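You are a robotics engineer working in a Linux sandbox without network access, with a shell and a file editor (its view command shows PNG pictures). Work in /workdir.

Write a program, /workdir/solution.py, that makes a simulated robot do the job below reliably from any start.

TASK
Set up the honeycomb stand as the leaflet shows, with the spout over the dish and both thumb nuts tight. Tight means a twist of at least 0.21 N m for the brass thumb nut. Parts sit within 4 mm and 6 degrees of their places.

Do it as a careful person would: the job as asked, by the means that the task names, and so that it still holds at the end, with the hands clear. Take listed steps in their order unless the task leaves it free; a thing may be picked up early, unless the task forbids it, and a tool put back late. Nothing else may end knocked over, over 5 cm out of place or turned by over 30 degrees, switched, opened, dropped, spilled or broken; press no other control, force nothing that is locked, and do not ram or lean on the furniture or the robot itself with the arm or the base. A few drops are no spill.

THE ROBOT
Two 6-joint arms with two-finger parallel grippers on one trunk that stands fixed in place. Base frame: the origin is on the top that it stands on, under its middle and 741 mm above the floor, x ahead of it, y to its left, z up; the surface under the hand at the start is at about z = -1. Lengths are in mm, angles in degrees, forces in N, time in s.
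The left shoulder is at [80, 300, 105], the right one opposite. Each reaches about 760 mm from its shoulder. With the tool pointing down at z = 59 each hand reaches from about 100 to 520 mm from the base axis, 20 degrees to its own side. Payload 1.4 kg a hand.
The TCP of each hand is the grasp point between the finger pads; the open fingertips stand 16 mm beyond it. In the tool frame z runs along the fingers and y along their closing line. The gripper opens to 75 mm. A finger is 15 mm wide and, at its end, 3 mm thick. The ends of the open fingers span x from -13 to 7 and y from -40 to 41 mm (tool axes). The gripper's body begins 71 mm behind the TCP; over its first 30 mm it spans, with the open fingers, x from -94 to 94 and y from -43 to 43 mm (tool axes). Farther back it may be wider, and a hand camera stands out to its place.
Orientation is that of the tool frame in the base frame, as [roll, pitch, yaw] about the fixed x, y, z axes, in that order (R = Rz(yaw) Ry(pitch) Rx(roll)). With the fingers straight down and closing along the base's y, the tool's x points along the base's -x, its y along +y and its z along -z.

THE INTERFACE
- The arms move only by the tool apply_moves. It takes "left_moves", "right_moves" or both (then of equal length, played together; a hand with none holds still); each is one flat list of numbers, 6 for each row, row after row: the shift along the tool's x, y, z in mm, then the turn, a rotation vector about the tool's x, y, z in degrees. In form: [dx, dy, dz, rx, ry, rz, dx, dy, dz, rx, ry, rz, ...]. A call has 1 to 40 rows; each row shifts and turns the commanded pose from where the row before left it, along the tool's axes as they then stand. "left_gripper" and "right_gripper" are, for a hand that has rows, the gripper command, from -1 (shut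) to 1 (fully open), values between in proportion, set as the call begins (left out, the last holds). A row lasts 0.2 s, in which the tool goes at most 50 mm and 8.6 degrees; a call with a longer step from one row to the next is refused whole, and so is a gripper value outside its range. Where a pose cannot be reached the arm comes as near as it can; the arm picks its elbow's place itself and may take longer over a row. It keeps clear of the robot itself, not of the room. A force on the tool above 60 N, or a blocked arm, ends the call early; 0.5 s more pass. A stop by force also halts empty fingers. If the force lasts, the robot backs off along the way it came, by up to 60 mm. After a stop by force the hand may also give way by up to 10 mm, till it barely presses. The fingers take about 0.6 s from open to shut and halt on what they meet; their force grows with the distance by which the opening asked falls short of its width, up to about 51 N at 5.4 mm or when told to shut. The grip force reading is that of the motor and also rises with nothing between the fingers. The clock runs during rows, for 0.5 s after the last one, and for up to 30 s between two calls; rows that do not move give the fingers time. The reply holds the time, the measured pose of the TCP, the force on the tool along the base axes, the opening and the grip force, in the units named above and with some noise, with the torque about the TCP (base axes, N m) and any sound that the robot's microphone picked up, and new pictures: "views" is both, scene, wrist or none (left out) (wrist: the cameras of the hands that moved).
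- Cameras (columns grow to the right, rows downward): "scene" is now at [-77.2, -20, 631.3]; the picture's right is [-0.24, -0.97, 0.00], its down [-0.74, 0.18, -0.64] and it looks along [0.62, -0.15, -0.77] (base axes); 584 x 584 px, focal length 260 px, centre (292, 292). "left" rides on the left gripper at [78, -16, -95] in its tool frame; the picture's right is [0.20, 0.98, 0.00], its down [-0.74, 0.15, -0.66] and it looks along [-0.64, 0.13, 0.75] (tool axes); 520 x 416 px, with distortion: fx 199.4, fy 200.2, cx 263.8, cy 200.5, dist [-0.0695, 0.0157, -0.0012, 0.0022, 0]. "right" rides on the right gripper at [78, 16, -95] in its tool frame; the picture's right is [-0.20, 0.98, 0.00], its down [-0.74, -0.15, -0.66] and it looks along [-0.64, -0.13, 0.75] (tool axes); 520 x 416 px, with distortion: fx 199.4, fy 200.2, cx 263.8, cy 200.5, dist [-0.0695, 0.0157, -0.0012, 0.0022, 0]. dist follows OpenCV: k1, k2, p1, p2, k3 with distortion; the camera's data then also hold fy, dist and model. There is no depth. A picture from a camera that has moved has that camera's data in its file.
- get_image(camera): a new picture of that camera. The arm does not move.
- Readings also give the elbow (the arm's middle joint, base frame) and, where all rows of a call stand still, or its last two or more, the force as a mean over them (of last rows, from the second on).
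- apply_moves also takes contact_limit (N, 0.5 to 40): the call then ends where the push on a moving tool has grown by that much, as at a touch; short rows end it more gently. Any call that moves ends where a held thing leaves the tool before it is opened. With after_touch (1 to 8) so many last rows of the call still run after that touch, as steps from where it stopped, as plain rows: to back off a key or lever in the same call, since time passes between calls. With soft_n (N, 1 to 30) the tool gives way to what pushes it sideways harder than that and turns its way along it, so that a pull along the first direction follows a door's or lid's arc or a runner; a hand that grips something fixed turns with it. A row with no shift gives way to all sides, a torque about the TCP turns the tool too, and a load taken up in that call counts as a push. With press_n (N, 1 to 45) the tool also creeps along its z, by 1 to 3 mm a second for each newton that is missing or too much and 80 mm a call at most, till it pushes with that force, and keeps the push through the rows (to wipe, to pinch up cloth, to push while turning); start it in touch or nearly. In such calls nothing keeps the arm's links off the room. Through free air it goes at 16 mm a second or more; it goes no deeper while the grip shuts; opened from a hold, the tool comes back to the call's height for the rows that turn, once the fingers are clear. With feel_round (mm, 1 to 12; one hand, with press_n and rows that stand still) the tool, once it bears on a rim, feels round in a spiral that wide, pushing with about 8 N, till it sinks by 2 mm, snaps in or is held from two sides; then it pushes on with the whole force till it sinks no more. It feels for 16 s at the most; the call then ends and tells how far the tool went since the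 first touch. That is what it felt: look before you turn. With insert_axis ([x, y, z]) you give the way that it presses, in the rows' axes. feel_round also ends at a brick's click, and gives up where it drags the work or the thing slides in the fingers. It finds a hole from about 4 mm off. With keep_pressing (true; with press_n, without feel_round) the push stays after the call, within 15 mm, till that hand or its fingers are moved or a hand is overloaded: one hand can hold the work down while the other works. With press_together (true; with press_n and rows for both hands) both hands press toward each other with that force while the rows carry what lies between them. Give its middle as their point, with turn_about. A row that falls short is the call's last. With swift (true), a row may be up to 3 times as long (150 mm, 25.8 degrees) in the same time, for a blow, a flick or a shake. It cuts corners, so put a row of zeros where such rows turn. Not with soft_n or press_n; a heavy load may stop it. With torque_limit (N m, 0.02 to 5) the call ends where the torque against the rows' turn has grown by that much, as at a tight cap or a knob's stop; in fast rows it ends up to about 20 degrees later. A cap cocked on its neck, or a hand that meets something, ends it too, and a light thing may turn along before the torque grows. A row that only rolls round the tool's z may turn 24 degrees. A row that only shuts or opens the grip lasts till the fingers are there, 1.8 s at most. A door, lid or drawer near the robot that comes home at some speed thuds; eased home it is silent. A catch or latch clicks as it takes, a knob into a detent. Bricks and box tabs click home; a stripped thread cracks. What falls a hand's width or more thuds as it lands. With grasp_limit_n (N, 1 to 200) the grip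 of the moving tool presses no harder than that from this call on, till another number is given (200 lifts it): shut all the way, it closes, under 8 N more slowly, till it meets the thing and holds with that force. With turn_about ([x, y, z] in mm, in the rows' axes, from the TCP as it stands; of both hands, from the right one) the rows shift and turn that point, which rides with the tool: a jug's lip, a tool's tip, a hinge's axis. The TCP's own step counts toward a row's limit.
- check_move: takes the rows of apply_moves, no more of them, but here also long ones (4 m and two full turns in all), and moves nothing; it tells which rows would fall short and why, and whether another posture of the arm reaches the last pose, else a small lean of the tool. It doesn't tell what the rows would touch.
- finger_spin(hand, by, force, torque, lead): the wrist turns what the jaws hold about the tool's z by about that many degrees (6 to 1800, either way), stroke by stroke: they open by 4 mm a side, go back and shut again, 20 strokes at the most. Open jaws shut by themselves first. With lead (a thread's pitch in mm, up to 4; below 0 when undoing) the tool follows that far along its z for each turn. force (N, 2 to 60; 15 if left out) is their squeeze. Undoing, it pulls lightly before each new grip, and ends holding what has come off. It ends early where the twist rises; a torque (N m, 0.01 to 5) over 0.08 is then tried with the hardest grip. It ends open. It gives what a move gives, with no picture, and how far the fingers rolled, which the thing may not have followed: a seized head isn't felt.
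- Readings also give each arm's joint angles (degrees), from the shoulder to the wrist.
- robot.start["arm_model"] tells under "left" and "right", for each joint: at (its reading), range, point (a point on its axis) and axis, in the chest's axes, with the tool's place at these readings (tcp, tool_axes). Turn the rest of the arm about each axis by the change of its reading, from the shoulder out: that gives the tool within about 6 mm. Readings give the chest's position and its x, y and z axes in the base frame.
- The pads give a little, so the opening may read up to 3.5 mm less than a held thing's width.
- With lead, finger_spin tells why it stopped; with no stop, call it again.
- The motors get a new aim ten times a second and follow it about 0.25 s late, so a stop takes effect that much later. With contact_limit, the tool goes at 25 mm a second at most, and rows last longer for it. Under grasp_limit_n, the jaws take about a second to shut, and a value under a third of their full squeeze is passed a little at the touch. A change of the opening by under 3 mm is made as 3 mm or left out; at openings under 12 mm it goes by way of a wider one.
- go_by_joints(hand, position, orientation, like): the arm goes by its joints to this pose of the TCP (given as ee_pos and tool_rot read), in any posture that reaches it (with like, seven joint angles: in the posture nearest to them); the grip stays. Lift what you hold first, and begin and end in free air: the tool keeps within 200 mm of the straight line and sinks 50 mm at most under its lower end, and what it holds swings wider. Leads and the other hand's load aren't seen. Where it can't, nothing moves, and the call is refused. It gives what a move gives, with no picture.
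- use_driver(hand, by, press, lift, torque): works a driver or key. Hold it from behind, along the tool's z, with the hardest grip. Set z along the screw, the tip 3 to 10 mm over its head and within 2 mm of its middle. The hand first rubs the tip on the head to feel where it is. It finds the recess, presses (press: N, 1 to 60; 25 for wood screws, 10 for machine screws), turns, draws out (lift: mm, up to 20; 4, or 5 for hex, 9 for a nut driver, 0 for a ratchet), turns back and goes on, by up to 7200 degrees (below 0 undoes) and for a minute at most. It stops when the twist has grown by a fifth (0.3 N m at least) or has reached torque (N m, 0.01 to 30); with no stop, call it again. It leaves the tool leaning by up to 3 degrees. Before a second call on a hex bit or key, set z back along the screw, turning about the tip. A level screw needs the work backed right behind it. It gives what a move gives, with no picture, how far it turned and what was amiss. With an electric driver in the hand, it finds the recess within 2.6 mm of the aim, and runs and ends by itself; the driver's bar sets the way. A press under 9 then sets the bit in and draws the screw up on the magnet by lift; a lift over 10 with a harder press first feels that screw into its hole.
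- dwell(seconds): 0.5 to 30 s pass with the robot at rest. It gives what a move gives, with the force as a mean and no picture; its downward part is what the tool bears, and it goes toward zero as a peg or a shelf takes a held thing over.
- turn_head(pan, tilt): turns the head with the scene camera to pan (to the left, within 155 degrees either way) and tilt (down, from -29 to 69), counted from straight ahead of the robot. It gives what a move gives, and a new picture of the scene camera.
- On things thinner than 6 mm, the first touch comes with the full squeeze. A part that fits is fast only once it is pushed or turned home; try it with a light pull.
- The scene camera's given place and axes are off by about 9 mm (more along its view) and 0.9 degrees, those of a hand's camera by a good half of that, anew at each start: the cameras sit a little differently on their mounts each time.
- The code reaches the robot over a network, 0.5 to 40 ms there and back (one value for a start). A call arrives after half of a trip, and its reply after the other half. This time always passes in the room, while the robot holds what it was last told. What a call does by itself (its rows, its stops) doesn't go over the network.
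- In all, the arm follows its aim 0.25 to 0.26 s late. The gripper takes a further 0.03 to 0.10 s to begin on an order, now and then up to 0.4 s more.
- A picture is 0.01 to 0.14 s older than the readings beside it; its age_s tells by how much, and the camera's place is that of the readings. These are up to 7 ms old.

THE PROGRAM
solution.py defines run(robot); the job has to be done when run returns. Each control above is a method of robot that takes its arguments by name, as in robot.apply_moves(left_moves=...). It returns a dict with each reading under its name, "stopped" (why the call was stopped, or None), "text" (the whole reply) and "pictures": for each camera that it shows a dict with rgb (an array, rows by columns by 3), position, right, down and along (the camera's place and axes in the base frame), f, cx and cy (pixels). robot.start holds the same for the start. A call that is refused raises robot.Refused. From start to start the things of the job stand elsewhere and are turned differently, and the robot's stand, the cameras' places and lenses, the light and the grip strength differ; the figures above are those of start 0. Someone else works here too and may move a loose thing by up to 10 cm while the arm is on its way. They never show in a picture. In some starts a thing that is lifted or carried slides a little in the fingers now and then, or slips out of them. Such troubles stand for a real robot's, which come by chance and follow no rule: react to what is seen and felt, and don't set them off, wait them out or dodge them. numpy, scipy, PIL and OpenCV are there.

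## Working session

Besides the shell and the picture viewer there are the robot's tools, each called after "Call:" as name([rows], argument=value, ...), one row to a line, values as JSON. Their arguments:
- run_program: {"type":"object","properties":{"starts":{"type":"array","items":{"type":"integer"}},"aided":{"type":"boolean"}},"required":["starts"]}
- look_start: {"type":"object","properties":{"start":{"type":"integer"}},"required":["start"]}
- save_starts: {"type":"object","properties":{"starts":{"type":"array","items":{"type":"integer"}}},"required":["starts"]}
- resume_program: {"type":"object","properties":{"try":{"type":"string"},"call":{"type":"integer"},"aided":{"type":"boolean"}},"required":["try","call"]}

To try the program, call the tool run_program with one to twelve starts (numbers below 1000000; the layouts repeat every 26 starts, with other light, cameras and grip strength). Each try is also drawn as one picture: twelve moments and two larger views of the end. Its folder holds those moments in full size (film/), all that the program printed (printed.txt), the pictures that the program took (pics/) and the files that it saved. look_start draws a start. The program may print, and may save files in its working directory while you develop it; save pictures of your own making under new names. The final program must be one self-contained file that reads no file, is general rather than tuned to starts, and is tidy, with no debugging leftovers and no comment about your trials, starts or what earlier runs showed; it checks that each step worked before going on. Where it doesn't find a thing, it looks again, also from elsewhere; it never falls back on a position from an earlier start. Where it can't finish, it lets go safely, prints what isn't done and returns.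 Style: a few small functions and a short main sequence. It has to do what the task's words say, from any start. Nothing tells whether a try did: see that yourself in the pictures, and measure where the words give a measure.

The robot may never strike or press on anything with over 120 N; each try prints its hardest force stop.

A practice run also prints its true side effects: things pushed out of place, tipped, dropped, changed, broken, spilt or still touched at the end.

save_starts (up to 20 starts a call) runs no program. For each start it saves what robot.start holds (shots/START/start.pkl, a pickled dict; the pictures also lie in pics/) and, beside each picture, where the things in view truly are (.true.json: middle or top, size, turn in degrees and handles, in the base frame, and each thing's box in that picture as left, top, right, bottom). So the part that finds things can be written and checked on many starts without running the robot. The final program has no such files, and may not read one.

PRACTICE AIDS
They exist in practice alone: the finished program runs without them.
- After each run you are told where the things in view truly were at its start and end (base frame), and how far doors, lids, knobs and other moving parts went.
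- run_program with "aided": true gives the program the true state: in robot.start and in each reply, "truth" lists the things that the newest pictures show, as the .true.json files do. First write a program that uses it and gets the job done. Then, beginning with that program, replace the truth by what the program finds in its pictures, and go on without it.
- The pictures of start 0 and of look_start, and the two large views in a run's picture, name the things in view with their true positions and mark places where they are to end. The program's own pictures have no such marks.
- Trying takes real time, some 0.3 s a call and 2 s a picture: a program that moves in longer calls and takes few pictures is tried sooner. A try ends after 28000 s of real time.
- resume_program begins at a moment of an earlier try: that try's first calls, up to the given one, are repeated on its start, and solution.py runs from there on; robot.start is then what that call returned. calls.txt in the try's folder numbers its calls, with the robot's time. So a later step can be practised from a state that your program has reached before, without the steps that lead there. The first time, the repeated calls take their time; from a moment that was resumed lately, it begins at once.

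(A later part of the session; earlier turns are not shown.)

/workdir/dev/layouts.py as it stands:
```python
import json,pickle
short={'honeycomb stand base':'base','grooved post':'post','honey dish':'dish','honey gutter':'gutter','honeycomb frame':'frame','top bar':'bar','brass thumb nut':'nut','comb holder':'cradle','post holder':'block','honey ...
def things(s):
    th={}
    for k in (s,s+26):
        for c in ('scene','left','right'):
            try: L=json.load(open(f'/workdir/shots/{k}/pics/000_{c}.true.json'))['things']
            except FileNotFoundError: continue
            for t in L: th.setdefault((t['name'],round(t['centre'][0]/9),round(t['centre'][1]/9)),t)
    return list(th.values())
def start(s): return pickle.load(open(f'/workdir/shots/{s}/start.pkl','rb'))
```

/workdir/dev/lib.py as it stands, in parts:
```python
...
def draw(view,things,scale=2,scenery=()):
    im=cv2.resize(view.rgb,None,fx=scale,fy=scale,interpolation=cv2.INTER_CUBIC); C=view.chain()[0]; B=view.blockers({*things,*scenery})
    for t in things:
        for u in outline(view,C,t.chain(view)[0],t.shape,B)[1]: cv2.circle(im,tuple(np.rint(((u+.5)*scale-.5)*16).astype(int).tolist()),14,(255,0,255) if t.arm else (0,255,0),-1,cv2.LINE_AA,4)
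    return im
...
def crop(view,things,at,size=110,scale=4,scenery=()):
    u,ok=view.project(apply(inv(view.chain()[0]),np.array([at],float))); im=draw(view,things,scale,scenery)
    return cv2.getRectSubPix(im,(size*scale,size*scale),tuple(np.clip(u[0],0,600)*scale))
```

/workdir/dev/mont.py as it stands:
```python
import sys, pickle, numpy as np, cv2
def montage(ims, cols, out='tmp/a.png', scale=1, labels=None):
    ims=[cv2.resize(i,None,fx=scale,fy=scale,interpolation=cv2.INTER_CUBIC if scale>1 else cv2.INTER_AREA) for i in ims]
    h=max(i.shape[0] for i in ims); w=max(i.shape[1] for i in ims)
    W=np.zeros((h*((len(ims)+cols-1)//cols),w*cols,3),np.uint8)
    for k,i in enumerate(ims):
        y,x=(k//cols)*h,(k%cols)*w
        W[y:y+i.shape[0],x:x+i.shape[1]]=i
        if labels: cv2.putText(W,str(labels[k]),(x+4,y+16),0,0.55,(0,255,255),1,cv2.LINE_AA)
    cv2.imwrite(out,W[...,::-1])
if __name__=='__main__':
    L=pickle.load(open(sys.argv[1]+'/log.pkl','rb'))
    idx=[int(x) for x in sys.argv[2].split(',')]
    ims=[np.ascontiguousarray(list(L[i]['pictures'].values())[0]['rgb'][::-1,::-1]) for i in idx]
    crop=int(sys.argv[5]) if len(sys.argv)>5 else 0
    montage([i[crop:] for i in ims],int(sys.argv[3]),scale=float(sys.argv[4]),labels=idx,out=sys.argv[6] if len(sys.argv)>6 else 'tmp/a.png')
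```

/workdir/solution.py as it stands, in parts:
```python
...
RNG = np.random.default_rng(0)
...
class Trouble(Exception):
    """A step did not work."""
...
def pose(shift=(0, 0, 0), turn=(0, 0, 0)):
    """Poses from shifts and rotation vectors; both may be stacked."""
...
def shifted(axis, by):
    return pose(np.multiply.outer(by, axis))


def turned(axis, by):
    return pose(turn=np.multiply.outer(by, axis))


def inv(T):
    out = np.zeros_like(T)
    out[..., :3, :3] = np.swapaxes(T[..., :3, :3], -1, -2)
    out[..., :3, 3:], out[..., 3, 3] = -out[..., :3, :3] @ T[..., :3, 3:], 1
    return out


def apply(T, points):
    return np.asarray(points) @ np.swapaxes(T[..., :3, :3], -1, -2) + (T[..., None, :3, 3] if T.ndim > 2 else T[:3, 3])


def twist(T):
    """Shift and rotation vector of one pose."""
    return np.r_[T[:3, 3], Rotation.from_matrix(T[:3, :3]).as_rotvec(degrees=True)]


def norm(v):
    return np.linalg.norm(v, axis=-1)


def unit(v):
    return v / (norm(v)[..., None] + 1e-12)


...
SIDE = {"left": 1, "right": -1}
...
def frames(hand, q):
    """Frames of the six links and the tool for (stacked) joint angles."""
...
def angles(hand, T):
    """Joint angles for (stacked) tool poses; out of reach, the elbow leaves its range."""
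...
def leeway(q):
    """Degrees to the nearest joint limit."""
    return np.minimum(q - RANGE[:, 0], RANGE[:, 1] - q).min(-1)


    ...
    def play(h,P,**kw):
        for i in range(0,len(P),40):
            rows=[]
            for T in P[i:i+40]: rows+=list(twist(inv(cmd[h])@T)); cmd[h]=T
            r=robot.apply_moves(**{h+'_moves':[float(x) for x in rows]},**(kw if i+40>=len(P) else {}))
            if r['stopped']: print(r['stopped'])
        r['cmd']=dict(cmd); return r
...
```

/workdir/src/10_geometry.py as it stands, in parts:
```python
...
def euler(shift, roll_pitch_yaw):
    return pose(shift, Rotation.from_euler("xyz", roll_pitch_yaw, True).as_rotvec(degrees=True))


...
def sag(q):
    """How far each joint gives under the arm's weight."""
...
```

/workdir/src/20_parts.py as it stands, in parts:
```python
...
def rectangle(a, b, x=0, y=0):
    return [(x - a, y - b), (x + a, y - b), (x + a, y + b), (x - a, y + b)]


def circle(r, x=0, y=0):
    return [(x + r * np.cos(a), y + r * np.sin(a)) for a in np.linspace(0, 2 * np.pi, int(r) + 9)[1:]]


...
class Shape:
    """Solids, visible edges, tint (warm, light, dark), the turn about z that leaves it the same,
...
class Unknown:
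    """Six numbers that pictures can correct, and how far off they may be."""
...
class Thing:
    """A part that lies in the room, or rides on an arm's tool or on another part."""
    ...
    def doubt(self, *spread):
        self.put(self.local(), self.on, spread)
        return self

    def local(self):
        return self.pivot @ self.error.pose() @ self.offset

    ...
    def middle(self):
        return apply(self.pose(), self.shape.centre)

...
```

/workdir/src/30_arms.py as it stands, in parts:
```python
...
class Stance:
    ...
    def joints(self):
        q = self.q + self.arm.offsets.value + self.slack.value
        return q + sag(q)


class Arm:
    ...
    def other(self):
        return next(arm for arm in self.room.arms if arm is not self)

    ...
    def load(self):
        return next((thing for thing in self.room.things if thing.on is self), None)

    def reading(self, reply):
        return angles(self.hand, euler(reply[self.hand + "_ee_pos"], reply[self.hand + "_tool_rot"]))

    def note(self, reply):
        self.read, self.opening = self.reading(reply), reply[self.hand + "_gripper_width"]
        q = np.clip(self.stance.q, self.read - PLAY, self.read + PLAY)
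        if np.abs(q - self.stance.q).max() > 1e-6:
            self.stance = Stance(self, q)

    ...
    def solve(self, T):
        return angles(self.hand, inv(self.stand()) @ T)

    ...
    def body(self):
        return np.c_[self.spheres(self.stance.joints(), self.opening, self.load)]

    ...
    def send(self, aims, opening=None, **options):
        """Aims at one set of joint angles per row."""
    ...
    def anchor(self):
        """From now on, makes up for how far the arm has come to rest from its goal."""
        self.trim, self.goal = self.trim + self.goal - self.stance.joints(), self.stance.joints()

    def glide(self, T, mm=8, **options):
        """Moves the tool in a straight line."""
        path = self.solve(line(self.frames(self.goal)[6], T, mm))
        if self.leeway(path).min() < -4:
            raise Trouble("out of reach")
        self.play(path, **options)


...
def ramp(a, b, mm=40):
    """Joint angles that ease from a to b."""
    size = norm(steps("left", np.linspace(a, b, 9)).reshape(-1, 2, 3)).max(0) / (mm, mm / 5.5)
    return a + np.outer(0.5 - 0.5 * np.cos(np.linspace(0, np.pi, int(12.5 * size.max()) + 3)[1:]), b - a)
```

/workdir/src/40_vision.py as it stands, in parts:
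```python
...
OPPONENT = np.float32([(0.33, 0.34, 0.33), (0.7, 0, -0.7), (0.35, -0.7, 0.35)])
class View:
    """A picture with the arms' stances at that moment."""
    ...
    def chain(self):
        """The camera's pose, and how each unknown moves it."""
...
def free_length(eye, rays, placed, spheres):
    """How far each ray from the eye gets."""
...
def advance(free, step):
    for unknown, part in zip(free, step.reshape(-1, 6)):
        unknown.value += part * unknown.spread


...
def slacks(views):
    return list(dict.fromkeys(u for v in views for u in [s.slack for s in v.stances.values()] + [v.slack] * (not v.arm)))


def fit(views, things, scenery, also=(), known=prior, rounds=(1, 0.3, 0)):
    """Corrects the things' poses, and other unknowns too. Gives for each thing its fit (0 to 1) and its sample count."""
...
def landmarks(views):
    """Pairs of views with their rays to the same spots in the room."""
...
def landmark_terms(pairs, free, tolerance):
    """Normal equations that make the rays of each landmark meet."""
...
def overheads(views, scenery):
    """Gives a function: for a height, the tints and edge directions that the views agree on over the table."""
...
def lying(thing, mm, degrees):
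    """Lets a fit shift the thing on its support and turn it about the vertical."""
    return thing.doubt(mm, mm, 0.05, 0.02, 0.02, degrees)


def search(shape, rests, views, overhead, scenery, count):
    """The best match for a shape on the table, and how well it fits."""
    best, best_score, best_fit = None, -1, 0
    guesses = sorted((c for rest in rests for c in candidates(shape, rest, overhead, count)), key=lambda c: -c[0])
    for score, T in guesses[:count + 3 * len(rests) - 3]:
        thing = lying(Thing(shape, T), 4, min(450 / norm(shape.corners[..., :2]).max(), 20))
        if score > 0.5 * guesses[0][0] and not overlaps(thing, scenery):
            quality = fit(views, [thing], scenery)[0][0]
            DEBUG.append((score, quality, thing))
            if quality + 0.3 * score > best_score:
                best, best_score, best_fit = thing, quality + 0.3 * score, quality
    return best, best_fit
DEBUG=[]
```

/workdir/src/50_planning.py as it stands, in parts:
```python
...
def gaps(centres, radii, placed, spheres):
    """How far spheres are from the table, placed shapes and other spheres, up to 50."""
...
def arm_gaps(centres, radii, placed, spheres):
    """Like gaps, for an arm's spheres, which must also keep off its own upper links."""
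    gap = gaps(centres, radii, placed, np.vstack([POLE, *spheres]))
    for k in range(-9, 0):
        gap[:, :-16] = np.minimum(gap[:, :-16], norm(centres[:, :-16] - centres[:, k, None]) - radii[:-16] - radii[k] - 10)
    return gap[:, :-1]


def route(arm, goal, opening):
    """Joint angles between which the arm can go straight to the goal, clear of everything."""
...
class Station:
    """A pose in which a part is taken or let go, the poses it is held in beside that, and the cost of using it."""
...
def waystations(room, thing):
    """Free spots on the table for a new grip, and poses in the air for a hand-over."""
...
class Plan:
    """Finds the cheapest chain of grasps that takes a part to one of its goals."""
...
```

```bash
cd /workdir && python3 - <<'E'
p='src/40_vision.py'; s=open(p).read()
s=s.replace("            DEBUG.append((score, quality, thing))\n","").replace("DEBUG=[]","")
open(p,'w').write(s.rstrip()+'\n')
E
cat > src/45_room.py <<'E'
# ---------------------------------------------------------------- the room

SURVEY = np.array([(0, -10, -15, 80, 0, 0), (-5, 5, -30, 75, -30, -105), (-25, -10, -5, 65, 65, -100),
                   (-45, -5, -15, 75, -25, -105), (-65, -10, -25, 85, 5, -80), (-70, -20, 0, 80, 25, 105),
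                   (-30, -15, -10, 85, -10, 10), (65, -15, -15, 75, 0, 105), (70, 15, -30, 75, -70, -105),
                   (65, -5, -15, 80, -35, -90), (25, -10, -5, 85, -40, -90)], float)
PARKED = np.array([40, -30, -25, 80, 0, 0], float)
MIRROR = {"left": 1, "right": np.array([-1, 1, 1, 1, -1, -1])}


class Room:
    """The robot and what it knows of its surroundings."""

    def __init__(self, robot):
        self.robot, self.head = robot, Unknown(7, 0.6)
        self.arms = [Arm(self, hand) for hand in SIDE]
        self.things = [Thing(PLATE, arm.seat) for arm in self.arms]

    def call(self, control, **arguments):
        reply = getattr(self.robot, control)(**arguments)
        for arm in self.arms:
            arm.note(reply)
        return reply

    def all(self, shape):
        return [thing for thing in self.things if thing.shape is shape]

    def placed(self, without=None):
        return [(thing.pose(), thing.shape) for thing in self.things if thing is not without and thing.on not in self.arms]

    def look(self, *arms):
        reply = self.call("apply_moves", views="wrist", **{arm.hand + "_moves": [0] * 6 for arm in arms})
        return [View(reply["pictures"][arm.hand], self.arms, arm) for arm in arms]

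    def glance(self, pan, tilt):
        reply = self.call("turn_head", pan=pan, tilt=tilt)
        return [View(reply["pictures"]["scene"], self.arms, mount=self.head)]

    def refit(self, views, *things, rounds=(1, 0.3, 0)):
        return fit(views, things, self.things, slacks(views), rounds=rounds)

    def look_round(self):
        """Lifts both hands straight up, leaning them no more than needed, and pictures the table from all sides."""
        views = [View(self.robot.start["pictures"]["scene"], self.arms, mount=self.head)]
        for arm in self.arms:
            F = frames(arm.hand, arm.aim)
            leaning = F[6] @ turned(F[1, :3, 1] @ F[6, :3, :3], -np.arange(60))
            q = angles(arm.hand, shifted(Z, np.linspace(0, 330 - F[6, 2, 3], 16))[:, None] @ leaning)
            arm.send(q[np.arange(16), (leeway(q) > 0).argmax(1)])
            arm.send(ramp(arm.aim, SURVEY[-1] * MIRROR[arm.hand]))
        views += self.glance(0, 58)
        for arm in self.arms:
            for q in SURVEY * MIRROR[arm.hand]:
                arm.send(ramp(arm.aim, q))
                views += self.look(arm)
            views += self.glance(25 * SIDE[arm.hand], 50)
        return views

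    def survey(self, views):
        """Calibrates arms and cameras, and finds everything on the table."""
        pairs = landmarks(views)
        free = [u for arm in self.arms for u in (arm.foot, arm.offsets, arm.mount)] + [self.head] + slacks(views)
        for tolerance in (20, 12, 8, 5, 3, 2, 1.4, 1, 1, 0.8):
            advance(free, np.linalg.solve(*landmark_terms(pairs, free, tolerance)))
        for group in ([(LEAFLET, 5), (BASE, 3), (FRAME, 3)], [(BLOCK, 4), (POST, 12)], [(POST, 12)],
                      [(BAR, 3), (GUTTER, 8), (DISH, 4), (NUT, 4), (NUT, 6)]):
            overhead = overheads(views, self.things)
            for shape, count in group:
                rests = shape.rests if shape is BLOCK else [shifted(Z, 6 * (shape is FRAME))]
                thing, quality = search(shape, rests, views, overhead, self.things, count)
                self.things.append(thing)
                if shape is FRAME:
                    self.things.append(Thing(CRADLE, shifted(Z, -6) @ thing.pose()))
            if len(group) > 2:
                fit(views, [lying(thing, 5, 3 if thing.shape is POST else 1) for thing in self.things[3:]], self.things, free,
                    lambda unknowns: landmark_terms(pairs, unknowns, 0.8), (0.16, 0.16, 0, 0))
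        for arm in self.arms:
            arm.goal, arm.slack = arm.stance.joints(), 2.5 * arm.slack
E
cat > src/60_actions.py <<'E'
# ---------------------------------------------------------------- handling

def travel(arm, goal, opening=None):
    """Moves the arm through free air."""
    if np.abs(goal - arm.goal).max() > 0.01:
        way, arm.trim = route(arm, goal, opening or arm.opening), np.zeros(6)
        arm.play(np.vstack([ramp(a, b, 28 if arm.load else 40) for a, b in zip(way, way[1:])]), opening)


def park(arm):
    travel(arm, PARKED * MIRROR[arm.hand])


def watch(arm, points, views=(), avoid=()):
    """Takes a picture of the points from close by, and from another side than the given views."""
    room, count, target = arm.room, 6000, points.mean(0)
    away, far = unit(RNG.normal((0, 0, 0.6), (1, 1, 0.6), (count, 3))), RNG.uniform(110, 520, count) + 0.6 * norm(points - target).max()
    ahead = unit(RNG.uniform(-0.4, 0.4, (count, 3)) - away)
    right = unit(np.cross(ahead, RNG.normal(size=(count, 3))))
    C = pose(target + far[:, None] * away)
    C[:, :3, :3] = np.stack([right, np.cross(ahead, right), ahead], -1)
    q = arm.solve(C @ inv(MOUNT[arm.hand]))
    merit = (arm.leeway(q) > 4) * np.clip(0.4 + 2 * away[:, 2], 0, 1) / (far + 0.04 * norm((q - arm.goal) * LEVERS))
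    for view in views:
        merit *= 0.15 + norm(np.cross(away, unit(view.chain()[0][:3, 3] - target)))
    best = np.argsort(-merit)[:min(150, np.count_nonzero(merit))]
    others = [arm.other.body(), *avoid]
    best = best[arm_gaps(*arm.spheres(q[best], arm.opening), room.placed(), others).min(1) > 28][:50]
    solids, spheres = [(t.pose(), t.shape) for t in room.things], np.c_[arm.other.spheres(arm.other.goal, arm.other.opening)]
    for k in best:
        sight = points - C[k, :3, 3]
        reach = free_length(C[k, :3, 3], unit(sight), solids, np.vstack([spheres, np.c_[arm.spheres(q[k], arm.opening)]]))
        merit[k] *= np.mean((reach > norm(sight) - 1) & (unit(sight) @ ahead[k] > 0.7))
    if not len(best):
        return []
    travel(arm, q[best[merit[best].argmax()]])
    return room.look(arm)


def close_in(arm, T):
    """Brings the open fingers from in front of a grasp onto it."""
    for back in (22, 8, 0):
        arm.anchor()
        arm.glide(T @ shifted(Z, -back))


def grip(arm, width, force=200):
    arm.send([arm.aim], 0, grasp_limit_n=force)
    arm.send([arm.aim])
    if not max(width - 5, 0.05) < arm.opening < width + 4:
        raise Trouble("the fingers did not get hold of it")


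def relax(arm):
    """Takes the strain out of the arm where it stands."""
    arm.send(np.linspace(arm.aim, arm.read, 3)[1:])
    arm.goal, arm.trim = arm.stance.joints(), np.zeros(6)


def let_go(arm, thing, T, on=None):
    """Opens the fingers and draws them back. The thing then rests at T, or at T on another thing."""
    relax(arm)
    arm.send([arm.aim], arm.opening + 14)
    thing.put(T, on)
    arm.glide(arm.pose() @ shifted(Z, -BACK * 2 / 3))


def in_hand(thing):
    return thing.doubt(3, 0.7, 3, 1, 3, 1.5)


def take(arm, thing, G, width):
    """Takes a thing from the table or from the other hand."""
    room, giver = arm.room, thing.on in arm.room.arms and thing.on
    travel(arm, arm.solve(thing.pose() @ G @ shifted(Z, -BACK)), min(width + 24, 75))
    print("take", room.refit(room.look(*room.arms) if giver else room.look(arm), in_hand(thing) if giver else lying(thing, 3, 3)))
    close_in(arm, thing.pose() @ G)
    grip(arm, width)
    if giver:
        let_go(giver, thing, inv(G), arm)
    else:
        thing.put(inv(G), arm)
        arm.glide(shifted(Z, LIFT) @ arm.pose(), 6)
    print("held", arm.opening, room.refit(room.look(arm), in_hand(thing)), thing.error.value, (arm.pose() - arm.frames(arm.goal)[6])[:3, 3])


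def put_down(arm, thing, T):
    room = arm.room
    travel(arm, arm.solve(shifted(Z, LIFT) @ T @ inv(thing.local())))
    room.refit(room.look(arm), in_hand(thing))
    for height in (15, 5, -4):
        arm.anchor()
        arm.glide(shifted(Z, height) @ T @ inv(thing.local()), 4)
    let_go(arm, thing, T)
    print("put", room.refit(room.look(arm), lying(thing, 4, 4)), thing.error.value)


def bring(room, thing, goals):
    """Gets the thing into a hand that can take it to one of the goals, and gives that goal."""
    between = waystations(room, thing)
    for _ in range(8):
        (_, arm, G, width), (station, taker, H, breadth), *_ = Plan(room, thing, goals, between).chain()
        park(arm.other)
        if thing.on is not arm:
            take(arm, thing, G, width)
        elif station.kind == "table":
            put_down(arm, thing, station.T)
        elif station.kind == "air":
            travel(arm, arm.solve(station.T @ G))
            take(taker, thing, H, breadth)
        else:
            return station
    raise Trouble("it does not come to lie right in the fingers")
E
cat > dev/harness.py <<'E'
# dev only: logging, checkpoints
import os,sys,pickle,types,time,traceback,builtins
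np.set_printoptions(precision=2,suppress=True,linewidth=220)
_m=types.ModuleType('sol'); sys.modules['sol']=_m
for _n,_c in list(globals().items()):
    if isinstance(_c,type) and _n in ('Room','Arm','Stance','Thing','Unknown','View','Shape','Station','Place'): _c.__module__='sol'; setattr(_m,_n,_c)
def _shape(n): return [s for s in globals().values() if isinstance(s,Shape) and s.name==n][0]
_shape.__module__='sol'; _m._shape=_shape
Shape.__reduce__=lambda s:(_shape,(s.name,))
Room.__getstate__=lambda s:{k:v for k,v in s.__dict__.items() if k!='robot'}
def _vget(s):
    if not hasattr(s,'png'): s.png=cv2.imencode('.png',s.rgb,[cv2.IMWRITE_PNG_COMPRESSION,1])[1]
    return {k:v for k,v in s.__dict__.items() if k not in('image','rgb')}
def _vset(s,d):
    s.__dict__.update(d); s.rgb=cv2.imdecode(s.png,1); s.image=cv2.GaussianBlur(np.float32(s.rgb)@OPPONENT.T,(0,0),0.6)
View.__getstate__,View.__setstate__=_vget,_vset
class Spy:
    def __init__(s,robot,n=0): s.r,s.n,s.start,s.Refused,s.last,s.truth=robot,n,robot.start,robot.Refused,robot.start,[]; globals()['SPY']=s
    def __getattr__(s,name):
        def f(**kw):
            r=getattr(s.r,name)(**kw); s.n+=1; s.last=r
            if r.get('pictures') and 'truth' in r: s.truth=r['truth']
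            with open('replies.pkl','ab') as o: pickle.dump((s.n,name,kw,{k:v for k,v in r.items() if k!='pictures'}),o)
            if r['stopped']: log('STOP',r['stopped'][:200])
            for l in r['text'].split('\n'):
                if 'sound' in l.lower() or 'heard' in l.lower(): log('SOUND',l[:150])
            return r
        return f
def log(*a):
    with open('out.txt','a') as o: builtins.print(f"[{SPY.n} {SPY.last.get('time_s',0):.0f}s]",*a,file=o)
def save(room,tag='',**extra):
    pickle.dump(dict(room=room,**extra),open(f'ck_{SPY.n}.pkl','wb')); log('checkpoint',tag)
def restore(robot,run,n):
    d=pickle.load(open(f'/workdir/runs/{run}/ck_{n}.pkl','rb')); d['room'].robot=Spy(robot,n); return d
def spy_fits():
    old=Room.refit
    def refit(s,views,*things,**kw):
        k=0
        while os.path.exists(f'fit_{SPY.n}_{k}.pkl'): k+=1
        with open(f'fit_{SPY.n}_{k}.pkl','wb') as o:
            r=old(s,views,*things,**kw); pickle.dump((s,views,things,SPY.truth,r),o)
        return r
    Room.refit=refit
def truth(*names):
    b=[t for t in SPY.truth if 'stand base' in t['name']]
    B=inv(pose(b[0]['centre'][:2]+[b[0]['foot_top_z'][0]],b[0]['yaw']*Z)) if b else np.eye(4)
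    return [(t['name'][-6:],apply(B,t['centre']).round(1).tolist(),round(t['foot_top_z'][0]+B[2,3]),(t['yaw']-(b[0]['yaw'] if b else 0)+180)%360-180,t['tilt']) for t in SPY.truth if any(t['name'].endswith(n) for n in names)]
E
cat > dev/mk.sh <<'E'
#!/bin/bash
# dev/mk.sh exp.py : src + harness + experiment -> solution.py
cd /workdir; python3 - "$@" <<'P'
import glob,sys
files=sorted(glob.glob('src/[0-9]*.py'))+(['dev/harness.py']+sys.argv[1:] if sys.argv[1:] else [])
open('solution.py','w').write('\n\n'.join(open(f).read().strip()+'\n' for f in files))
P
python3 -m py_compile solution.py && wc -l solution.py
E
chmod +x dev/mk.sh
cat >> dev/lib.py <<'E'
exec(open('/workdir/dev/harness.py').read())
def load_fit(run,n): return pickle.load(open(f'/workdir/runs/{run}/fit_{n if "_" in str(n) else str(n)+"_0"}.pkl','rb'))
E
sed -i 's/(255,0,255) if t.arm else/(255,0,255) if isinstance(t.on,Arm) else/' dev/lib.py
cat > tmp/e1.py <<'E'
def goals_for(room,sh,places,depth,drops=(0,)):
    base=room.all(BASE)[0]; sym=turned(Z,np.arange(0,360,sh.period or 15)); goals=[]
    if sh is BAR: sym=np.vstack([sym,sym@pose((0,0,12),180*X)])
    for p in places:
        for S in sym:
            for d in drops:
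                L=pose(p[:3],p[3]*Z)@S; g=Station('goal',shifted(Z,d)@base.pose()@L,depth+12-d,d/3,-30*(sh is NUT)); g.L,g.d,g.p=L,d,p; goals.append(g)
    return goals
def hover(room,thing,g,depth,marks):
    arm=thing.on; base=room.all(BASE)[0]
    want=lambda h: shifted(Z,h)@base.pose()@g.L@inv(thing.local())
    travel(arm,arm.solve(want(depth+20)))
    pts=apply(base.pose(),marks); views=room.look(arm)
    for _ in range(2): views+=watch(arm.other,pts,views[1:])
    log('hover',room.refit(views,in_hand(thing),lying(base,3,1)),thing.error.value,base.error.value,'rel',twist(inv(base.pose())@thing.pose()),truth(thing.shape.name))
    return want
def run(robot):
    global print; print=log
    robot=Spy(robot); spy_fits(); room=Room(robot)
    try:
        views=room.look_round(); pickle.dump((room,views),open('survey.pkl','wb')); room.survey(views); save(room,'survey')
        base=room.all(BASE)[0]; dish=room.all(DISH)[0]
        g=bring(room,dish,goals_for(room,DISH,[(0,-42,28,0)],6)); arm=dish.on
        want=hover(room,dish,g,6,np.array([(x,y,34) for x,y in circle(31,y=-42)]))
        for h in (16,10,-4):
            arm.anchor(); arm.glide(want(h),3); log(h,twist(inv(base.pose()@g.L)@dish.pose()))
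        let_go(arm,dish,g.L,base); log('final',room.refit(room.look(*room.arms),dish.doubt(2,2),lying(base,3,1)),dish.error.value,truth('dish')); save(room,'dish')
        post=room.all(POST)[0]
        g=bring(room,post,goals_for(room,POST,[(-110,29,8,0),(110,29,8,180)],20)); arm=post.on
        want=hover(room,post,g,20,np.array([(x,y,z) for x,y in rectangle(12,24,g.p[0],29) for z in (28,48)])); log('grasp',twist(inv(post.local())))
        save(room,'post hover',g=g,thing=post)
    except Exception: log(traceback.format_exc())
E
dev/mk.sh tmp/e1.py
```

```text
1221 solution.py
```

Call:
run_program(starts=[0,7,9,3], aided=true)

```text
start 0: the program ran to its end; ended at 282 s after 91 calls; force stops 0; side effects: hc post0 is still touched; picture: runs/010_start0/film.png
truly, at the start (base frame, mm): honeycomb stand base middle [355.0, -46.0, 16.0], turned -95.0 degrees; grooved post middle [194.0, -52.0, 103.0], turned 42.0 degrees; grooved post middle [498.0, 86.0, 103.0], turned 177.0 degrees; honey dish middle [206.0, -301.0, 16.0], turned 80.0 degrees; honey gutter middle [231.0, -492.0, 10.0], turned -60.0 degrees; honeycomb frame middle [435.0, 262.0, 55.0], turned -93.0 degrees; top bar middle [492.0, -390.0, 5.0], turned 136.0 degrees; brass thumb nut middle [502.0, -17.0, 7.0], turned 103.0 degrees; brass thumb nut middle [113.0, -100.0, 7.0], turned -180.0 degrees; comb holder middle [435.0, 262.0, 10.0], turned -93.0 degrees; post holder middle [272.0, 238.0, 13.0], turned -85.0 degrees; honeycomb stand leaflet middle [641.0, -6.0, 131.0], turned -84.0 degrees
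truly, at the end (base frame, mm): honeycomb stand base middle [355.0, -46.0, 16.0], turned -95.0 degrees; grooved post middle [372.0, -155.0, 150.0], turned 86.0 degrees; grooved post middle [498.0, 86.0, 103.0], turned 177.0 degrees; honey dish middle [315.0, -42.0, 43.0], turned -40.0 degrees; honey gutter middle [231.0, -492.0, 10.0], turned -60.0 degrees; honeycomb frame middle [435.0, 262.0, 55.0], turned -93.0 degrees; top bar middle [492.0, -390.0, 5.0], turned 136.0 degrees; brass thumb nut middle [502.0, -17.0, 7.0], turned 103.0 degrees; brass thumb nut middle [113.0, -100.0, 7.0], turned -180.0 degrees; honeycomb stand leaflet middle [641.0, -6.0, 131.0], turned -84.0 degrees; post holder middle [272.0, 238.0, 13.0], turned -85.0 degrees

start 7: the program ran to its end; ended at 244 s after 82 calls; force stops 0; side effects: none; picture: runs/010_start7/film.png
truly, at the start (base frame, mm): honeycomb stand base middle [320.0, 96.0, 8.0], turned -96.0 degrees; grooved post middle [381.0, 329.0, 96.0], turned 29.0 degrees; grooved post middle [176.0, 181.0, 96.0], turned 136.0 degrees; honey dish middle [232.0, -162.0, 8.0], turned 71.0 degrees; honey gutter middle [491.0, -327.0, 2.0], turned -85.0 degrees; honeycomb frame middle [471.0, 409.0, 47.0], turned -97.0 degrees; top bar middle [328.0, -202.0, -3.0], turned 72.0 degrees; brass thumb nut middle [483.0, 83.0, -1.0], turned 39.0 degrees; brass thumb nut middle [446.0, -174.0, -1.0], turned -166.0 degrees; post holder middle [317.0, 373.0, 5.0], turned 85.0 degrees; comb holder middle [471.0, 409.0, 2.0], turned -97.0 degrees; honeycomb stand leaflet middle [632.0, 60.0, 124.0], turned -94.0 degrees
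truly, at the end (base frame, mm): honeycomb stand base middle [320.0, 96.0, 8.0], turned -96.0 degrees; grooved post middle [381.0, 329.0, 96.0], turned 29.0 degrees; grooved post middle [176.0, 181.0, 96.0], turned 136.0 degrees; honey dish middle [280.0, 100.0, 35.0], turned 53.0 degrees; honey gutter middle [491.0, -327.0, 2.0], turned -85.0 degrees; honeycomb frame middle [471.0, 409.0, 47.0], turned -97.0 degrees; top bar middle [328.0, -202.0, -3.0], turned 72.0 degrees; brass thumb nut middle [483.0, 83.0, -1.0], turned 39.0 degrees; brass thumb nut middle [446.0, -174.0, -1.0], turned -166.0 degrees; post holder middle [317.0, 373.0, 5.0], turned 85.0 degrees

start 9: the program ran to its end; ended at 255 s after 83 calls; force stops 0; side effects: none; picture: runs/010_start9/film.png
truly, at the start (base frame, mm): honeycomb stand base middle [368.0, 36.0, 17.0], turned -97.0 degrees; grooved post middle [182.0, 78.0, 104.0], turned 56.0 degrees; grooved post middle [408.0, 451.0, 104.0], turned -83.0 degrees; honey dish middle [142.0, -21.0, 17.0], turned 176.0 degrees; honey gutter middle [462.0, -250.0, 11.0], turned 86.0 degrees; honeycomb frame middle [513.0, 302.0, 56.0], turned -96.0 degrees; top bar middle [185.0, -251.0, 6.0], turned 98.0 degrees; brass thumb nut middle [377.0, -198.0, 8.0], turned 130.0 degrees; brass thumb nut middle [232.0, 134.0, 8.0], turned -122.0 degrees; post holder middle [353.0, 330.0, 14.0], turned 83.0 degrees; comb holder middle [513.0, 302.0, 11.0], turned -96.0 degrees; honeycomb stand leaflet middle [659.0, 1.0, 132.0], turned -97.0 degrees
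truly, at the end (base frame, mm): honeycomb stand base middle [368.0, 36.0, 17.0], turned -97.0 degrees; grooved post middle [241.0, 184.0, 23.0], turned -63.0 degrees; grooved post middle [408.0, 451.0, 104.0], turned -83.0 degrees; honey dish middle [327.0, 41.0, 44.0], turned -166.0 degrees; honey gutter middle [462.0, -250.0, 11.0], turned 86.0 degrees; honeycomb frame middle [513.0, 302.0, 56.0], turned -96.0 degrees; top bar middle [185.0, -251.0, 6.0], turned 98.0 degrees; brass thumb nut middle [233.0, 134.0, 8.0], turned -122.0 degrees; post holder middle [353.0, 330.0, 14.0], turned 83.0 degrees; comb holder middle [513.0, 302.0, 11.0], turned -96.0 degrees

start 3: the program ran to its end; ended at 274 s after 89 calls; force stops 0; side effects: hc post0 is still touched; picture: runs/010_start3/film.png
truly, at the start (base frame, mm): honeycomb stand base middle [307.0, -211.0, 13.0], turned -100.0 degrees; grooved post middle [151.0, 37.0, 100.0], turned 2.0 degrees; grooved post middle [119.0, -25.0, 100.0], turned 2.0 degrees; honey dish middle [222.0, -515.0, 13.0], turned 128.0 degrees; honey gutter middle [440.0, -524.0, 7.0], turned -104.0 degrees; honeycomb frame middle [412.0, 122.0, 52.0], turned -101.0 degrees; top bar middle [317.0, -606.0, 2.0], turned -96.0 degrees; brass thumb nut middle [166.0, -93.0, 4.0], turned 161.0 degrees; brass thumb nut middle [300.0, -419.0, 4.0], turned 140.0 degrees; comb holder middle [412.0, 122.0, 7.0], turned -101.0 degrees; post holder middle [291.0, 96.0, 10.0], turned -90.0 degrees; honeycomb stand leaflet middle [628.0, -156.0, 128.0], turned -89.0 degrees
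truly, at the end (base frame, mm): honeycomb stand base middle [307.0, -211.0, 13.0], turned -100.0 degrees; grooved post middle [350.0, -108.0, 146.0], turned -100.0 degrees; grooved post middle [119.0, -25.0, 100.0], turned 2.0 degrees; honey dish middle [268.0, -203.0, 40.0], turned 12.0 degrees; honey gutter middle [440.0, -524.0, 7.0], turned -104.0 degrees; honeycomb frame middle [412.0, 122.0, 52.0], turned -101.0 degrees; top bar middle [317.0, -606.0, 2.0], turned -96.0 degrees; brass thumb nut middle [166.0, -93.0, 4.0], turned 161.0 degrees; brass thumb nut middle [300.0, -419.0, 4.0], turned 140.0 degrees; post holder middle [291.0, 96.0, 10.0], turned -90.0 degrees; comb holder middle [412.0, 122.0, 7.0], turned -101.0 degrees; honeycomb stand leaflet middle [628.0, -156.0, 128.0], turned -89.0 degrees
```

```bash
cd /workdir; for s in 0 7 9 3; do echo == $s; grep -v '^ ' runs/010_start$s/out.txt | cut -c1-330; done
```

```text
== 0
[55 164s] checkpoint survey
[59 211s] take (array([0.31]), array([138]))
[66 218s] held 55.5 (array([0.34]), array([135])) [ 0.5   0.41 -0.9   0.09 -4.04  0.08] [-0.04  0.11 -2.08]
[69 232s] hover (array([0.33, 0.56]), array([134, 228])) [-0.59  0.04  1.85 -1.01  3.95 -1.83] [-1.88  0.43  0.   -0.   -0.   -0.14] rel [ -3.09 -40.43  52.14  -1.85   4.14 -28.58] [('y dish', [-1.5, -40.3, 69.0], 48, 57.0, 6)]
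[70 233s] 16 [ 1.23  0.67 14.63 -0.38 -0.61 -0.44]
[71 234s] 10 [ 1.1   0.36 10.25 -0.14 -0.05 -0.09]
[72 236s] -4 [-1.31  0.95  0.16  0.13  0.59  0.02]
[76 240s] final (array([0.31, 0.48]), array([145, 276])) [0.88 2.72 1.07 3.35 1.04 0.17] [('y dish', [-0.5, -40.2, 44.0], 27, 55.0, 0)]
[76 240s] checkpoint dish
[78 251s] take (array([0.56]), array([166]))
[85 258s] held 45.9 (array([0.62]), array([180])) [-0.94  0.69 -1.42  0.15 -0.69 -0.24] [-0.51  0.16 -2.74]
[91 282s] hover (array([0.54, 0.44]), array([453, 452])) [ 0.04  0.19 -0.2  -0.23  0.03 -0.38] [ 0.87 -2.64 -0.01  0.   -0.   -0.04] rel [ 107.09   26.31   48.84    0.23    0.59 -179.31] [('d post', [107.1, 26.4, 151.0], 47, -179.0, 0), ('d post', [-144.0, 131.0, 104.0], 0, -88.0, 0)]
[91 282s] grasp [ -0.    -0.87 148.14   0.85 150.67   0.1 ]
[91 282s] checkpoint post hover
== 7
[55 164s] checkpoint survey
[58 206s] take (array([0.31]), array([140]))
[65 213s] held 55.6 (array([0.33]), array([150])) [ 0.1   0.23 -0.3  -0.04  0.87 -0.28] [-1.28  0.52 -3.77]
[67 220s] hover (array([0.28, 0.51]), array([153, 326])) [ 0.18 -0.01 -0.19 -0.19  0.12 -0.09] [-0.01 -0.19 -0.    0.    0.    0.06] rel [ -1.19 -40.21  56.23   0.59   0.19  74.92] [('y dish', [-0.9, -39.3, 73.0], 56, 149.0, 1)]
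[68 222s] 16 [ 0.34  0.07 17.86 -0.02  0.17 -0.16]
[69 223s] 10 [-0.15 -0.49  9.64 -0.23 -0.06 -0.03]
[70 225s] -4 [-0.87  0.04  0.16  0.11  0.22 -0.08]
[74 228s] final (array([0.29, 0.51]), array([164, 298])) [-2.11  2.09  1.14  4.33  4.72  0.26] [('y dish', [0.2, -40.2, 44.0], 27, 149.0, 0)]
[74 228s] checkpoint dish
[77 240s] take (array([0.]), array([0]))
[82 244s] Traceback (most recent call last):
<run_path>.Trouble: the fingers did not get hold of it

== 9
[55 165s] checkpoint survey
[59 212s] take (array([0.38]), array([152]))
[66 219s] held 57.5 (array([0.28]), array([164])) [-4.12  0.13 -0.94 -0.14 -1.29 -0.25] [-0.91  1.32 -6.3 ]
[68 227s] hover (array([0.36, 0.45]), array([167, 429])) [-0.13 -0.04  0.39  0.01  0.21  0.17] [-0.58  1.31 -0.   -0.   -0.    0.12] rel [  3.02 -40.78  57.14   0.07  -0.56 119.2 ] [('y dish', [1.9, -40.1, 73.0], 55, -70.0, 1)]
[69 229s] 16 [-1.33 -0.14 14.69  0.6   0.08  0.16]
[70 230s] 10 [-0.59  1.42  7.03  0.4   0.33  0.13]
[71 231s] -4 [ 0.38 -0.16  1.06 -0.31 -0.03  0.24]
[75 235s] final (array([0.21, 0.43]), array([146, 444])) [ 3.56  2.29 -1.42 -0.27 -4.8   0.02] [('y dish', [0.0, -41.3, 44.0], 27, -69.0, 0)]
[75 235s] checkpoint dish
[78 250s] take (array([0.09]), array([227]))
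[83 255s] Traceback (most recent call last):
<run_path>.Trouble: the fingers did not get hold of it

== 3
[55 165s] checkpoint survey
[58 206s] take (array([0.31]), array([138]))
[65 214s] held 55.4 (array([0.27]), array([138])) [ 0.85 -0.79 -1.52 -1.07  0.76 -1.13] [-0.03  2.31 -5.06]
[69 234s] hover (array([0.32, 0.47]), array([137, 274])) [ 0.1   0.08 -0.36 -0.87 -0.97 -1.15] [-1.24 -2.16  0.   -0.   -0.    0.36] rel [ -3.74 -42.68  52.52  -2.15   0.09 -30.34] [('y dish', [-1.7, -41.9, 69.0], 50, 117.0, 2)]
[70 236s] 16 [ 0.96  1.28 16.73  0.07 -0.37  0.11]
[71 237s] 10 [ 0.29 -0.23 10.9   0.01 -0.27  0.16]
[72 238s] -4 [-1.24  1.59  4.7   0.94  0.07  0.33]
[76 242s] final (array([0.31, 0.51]), array([147, 278])) [-0.87  0.39  1.52 -0.02 -0.61  0.07] [('y dish', [0.2, -41.6, 44.0], 27, 118.0, 0)]
[76 242s] checkpoint dish
[78 248s] take (array([0.57]), array([193]))
[85 256s] held 21.6 (array([0.59]), array([202])) [ 0.96  0.19 -0.66  0.01  0.29 -0.76] [-1.21 -0.96 -4.18]
[89 274s] hover (array([0.58, 0.47]), array([396, 400])) [ 0.66 -0.82 -0.71  1.06 -0.03  1.56] [ 1.07  5.28 -0.   -0.01  0.   -0.52] rel [-107.83   22.94   47.39   -0.55    0.07   -0.5 ] [('d post', [-108.9, 24.5, 150.0], 45, 0.0, 1), ('d post', [-150.5, -217.4, 104.0], 0, 102.0, 0)]
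[89 274s] grasp [  -0.63   15.07  174.65 -111.59  109.49   30.71]
[89 274s] checkpoint post hover
```

View /workdir/runs/010_start9/film.png

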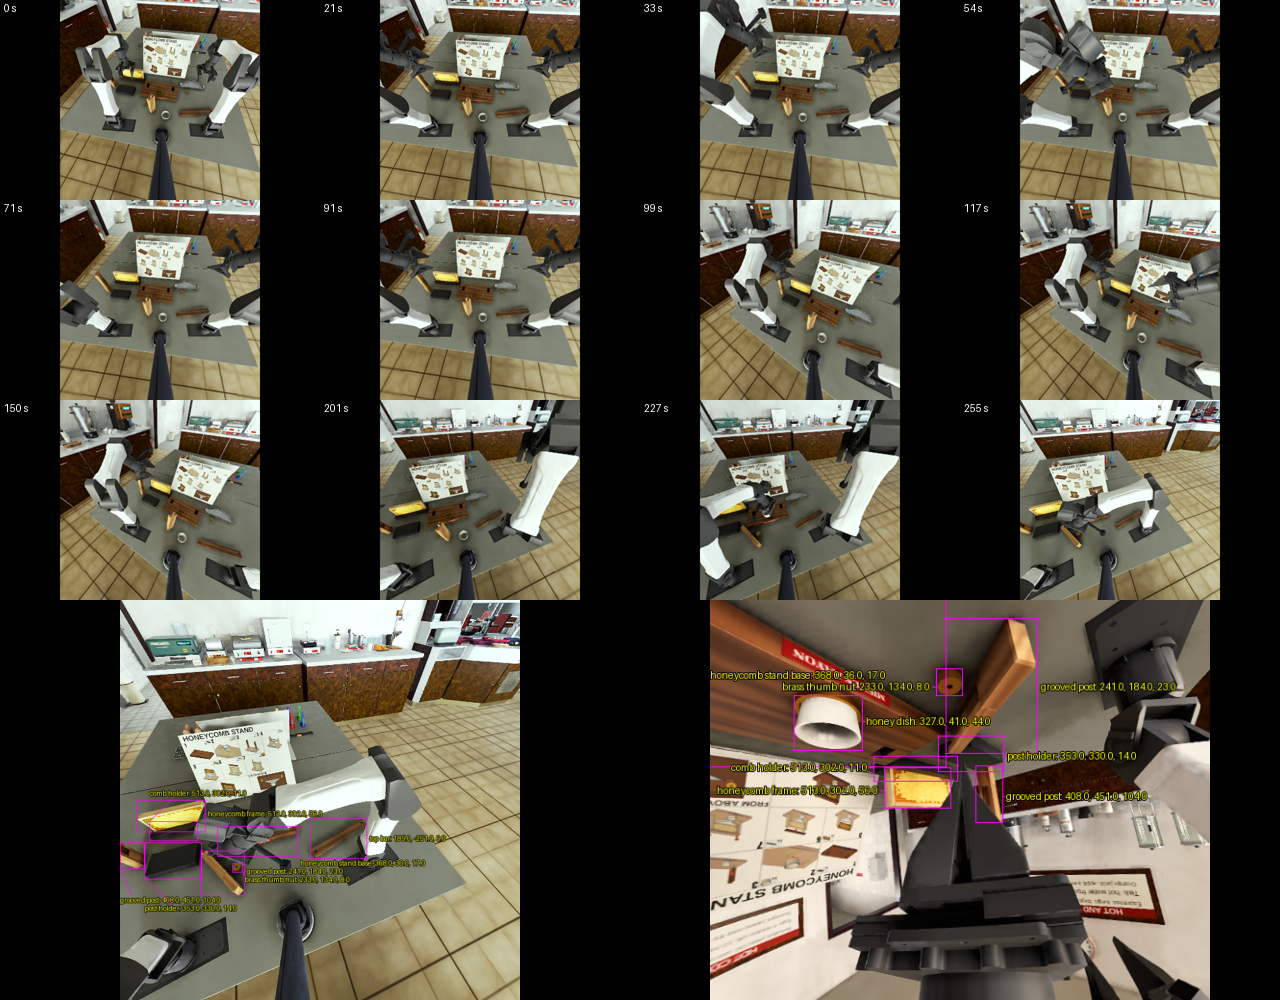

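```bash
cd /workdir && cat >> dev/lib.py <<'E'
def replies(run):
    f=open(f'/workdir/runs/{run}/replies.pkl','rb'); out={}
    try:
        while 1: r=pickle.load(f); out[r[0]]=r[1:]
    except EOFError: return out
def show(run,ns,out='tmp/v.png',scale=1.3,cols=3,all_things=False,zoom=None):
    ims=[]
    for n in ns:
        room,views,things,tr,res=load_fit(run,n)
        for v in views:
            if zoom: im=crop(v,list(things),zoom[0](room,things),zoom[1],zoom[2],room.things)
            else: im=draw(v,room.things if all_things else list(things),scale,room.things)
            cv2.putText(im,f'{n} {v.arm.hand if v.arm else "scene"}',(4,16),0,.6,(255,255,0),2); ims.append(im)
    sheet(ims,out,cols)
def sheet(ims,out='tmp/v.png',cols=3):
    h,w=max(i.shape[0] for i in ims),max(i.shape[1] for i in ims); cols=min(cols,len(ims)); M=np.zeros((h*-(-len(ims)//cols),w*cols,3),np.uint8)
    for k,i in enumerate(ims): M[k//cols*h:k//cols*h+i.shape[0],k%cols*w:k%cols*w+i.shape[1]]=i
    cv2.imwrite(out,M[...,::-1])
E
cat > tmp/a.py <<'E'
exec(open('dev/lib.py').read())
R=replies('010_start9'); room=load_fit('010_start9',59)[0]
st=layouts.start(9); cmd={h:euler(st[h+'_ee_pos'],st[h+'_tool_rot']) for h in SIDE}
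post=room.all(POST)[0]; print(post.middle())
for n,(name,kw,r) in R.items():
    for a in room.arms:
        rows=np.reshape(kw.get(a.hand+'_moves',[]),(-1,6)); P=[]
        for x in rows: cmd[a.hand]=cmd[a.hand]@pose(x[:3],x[3:]); P.append(cmd[a.hand])
        if 55<n<69 and len(P)>1:
            q=angles(a.hand,np.array(P))+a.offsets.value; c,rad=a.spheres(q+sag(q),75); g=gaps(c+1000*Z,rad,[(shifted(Z,1000)@post.pose(),POST)],POLE)
            print(n,a.hand,len(P),round(r['time_s']-R[n-1][2]['time_s'],1),g.min(1).round().astype(int),g.argmin(1)[g.min(1).argmin()],q[-1].round())
    if 55<n<69 and kw.get('views'): print(n,[t['centre'] for t in r['truth'] if t['name']=='grooved post'])
R=replies('010_start7')
for n in range(76,83): print(n,R[n][2]['left_gripper_width'],R[n][2]['right_gripper_width'],{k:v for k,v in R[n][1].items() if 'moves' not in k})
ims=[]
for run,n in (('010_start9',59),('010_start9',66),('010_start7',77),('010_start7',74)):
    room,views,things,tr,res=load_fit(run,n)
    for v in views: ims.append(draw(v,room.things,1.2))
sheet(ims)
E
python3 tmp/a.py
```

```text
[186.49  77.61 104.54]
56 right 28 36.1 [50 50 50 50 50 50 50 50 50 50 50 50 50 50 50 50 50 50 50 50 50 50 50 50 50 50 50 50] 87 [-40. -30. -25.  80.  -0.   0.]
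57 left 22 5.0 [50 50 50 50 50 50 50 50 50 50 50 50 50 50 50 50 50 50 50 50 50 50] 87 [-50.  -1.  -8.  64. -13. -52.]
58 left 21 4.8 [50 50 50 50 50 50 50 50 50 50 50 50 43 37 37 36 36 35 35 34 34] 7 [-75.  13.  12.  55.   0. -11.]
59 [[182.0, 78.0, 104.0], [408.0, 451.0, 104.0]]
60 left 4 1.3 [34 34 35 35] 7 [-76.  15.  16.  50.   1. -12.]
61 left 2 1.0 [35 35] 7 [-76.  16.  17.  47.   1. -12.]
62 left 2 0.9 [35 35] 7 [-76.  17.  18.  45.   1. -12.]
65 left 6 1.7 [36 36 36 36 36 36] 7 [-76.  15.  13.  52.   1. -12.]
66 [[182.0, 78.0, 104.0], [408.0, 451.0, 104.0]]
67 left 26 7.4 [ 37  37  38  28  10  -9 -19 -14  -2  15  32  44  50  50  50  50  50  50  50  50  50  50  42  35  31  29] 82 [-44.  24.  -4.  62.  -2.   3.]
68 [[241.0, 184.0, 23.0], [408.0, 451.0, 104.0]]
76 69.9 69.7 {'left_gripper': 0.8666666666666667}
77 69.9 69.7 {'views': 'wrist'}
78 69.9 69.7 {}
79 69.9 69.7 {}
80 69.9 69.7 {}
81 0.0 69.7 {'grasp_limit_n': 200, 'left_gripper': -1.0}
82 0.0 69.7 {}
```

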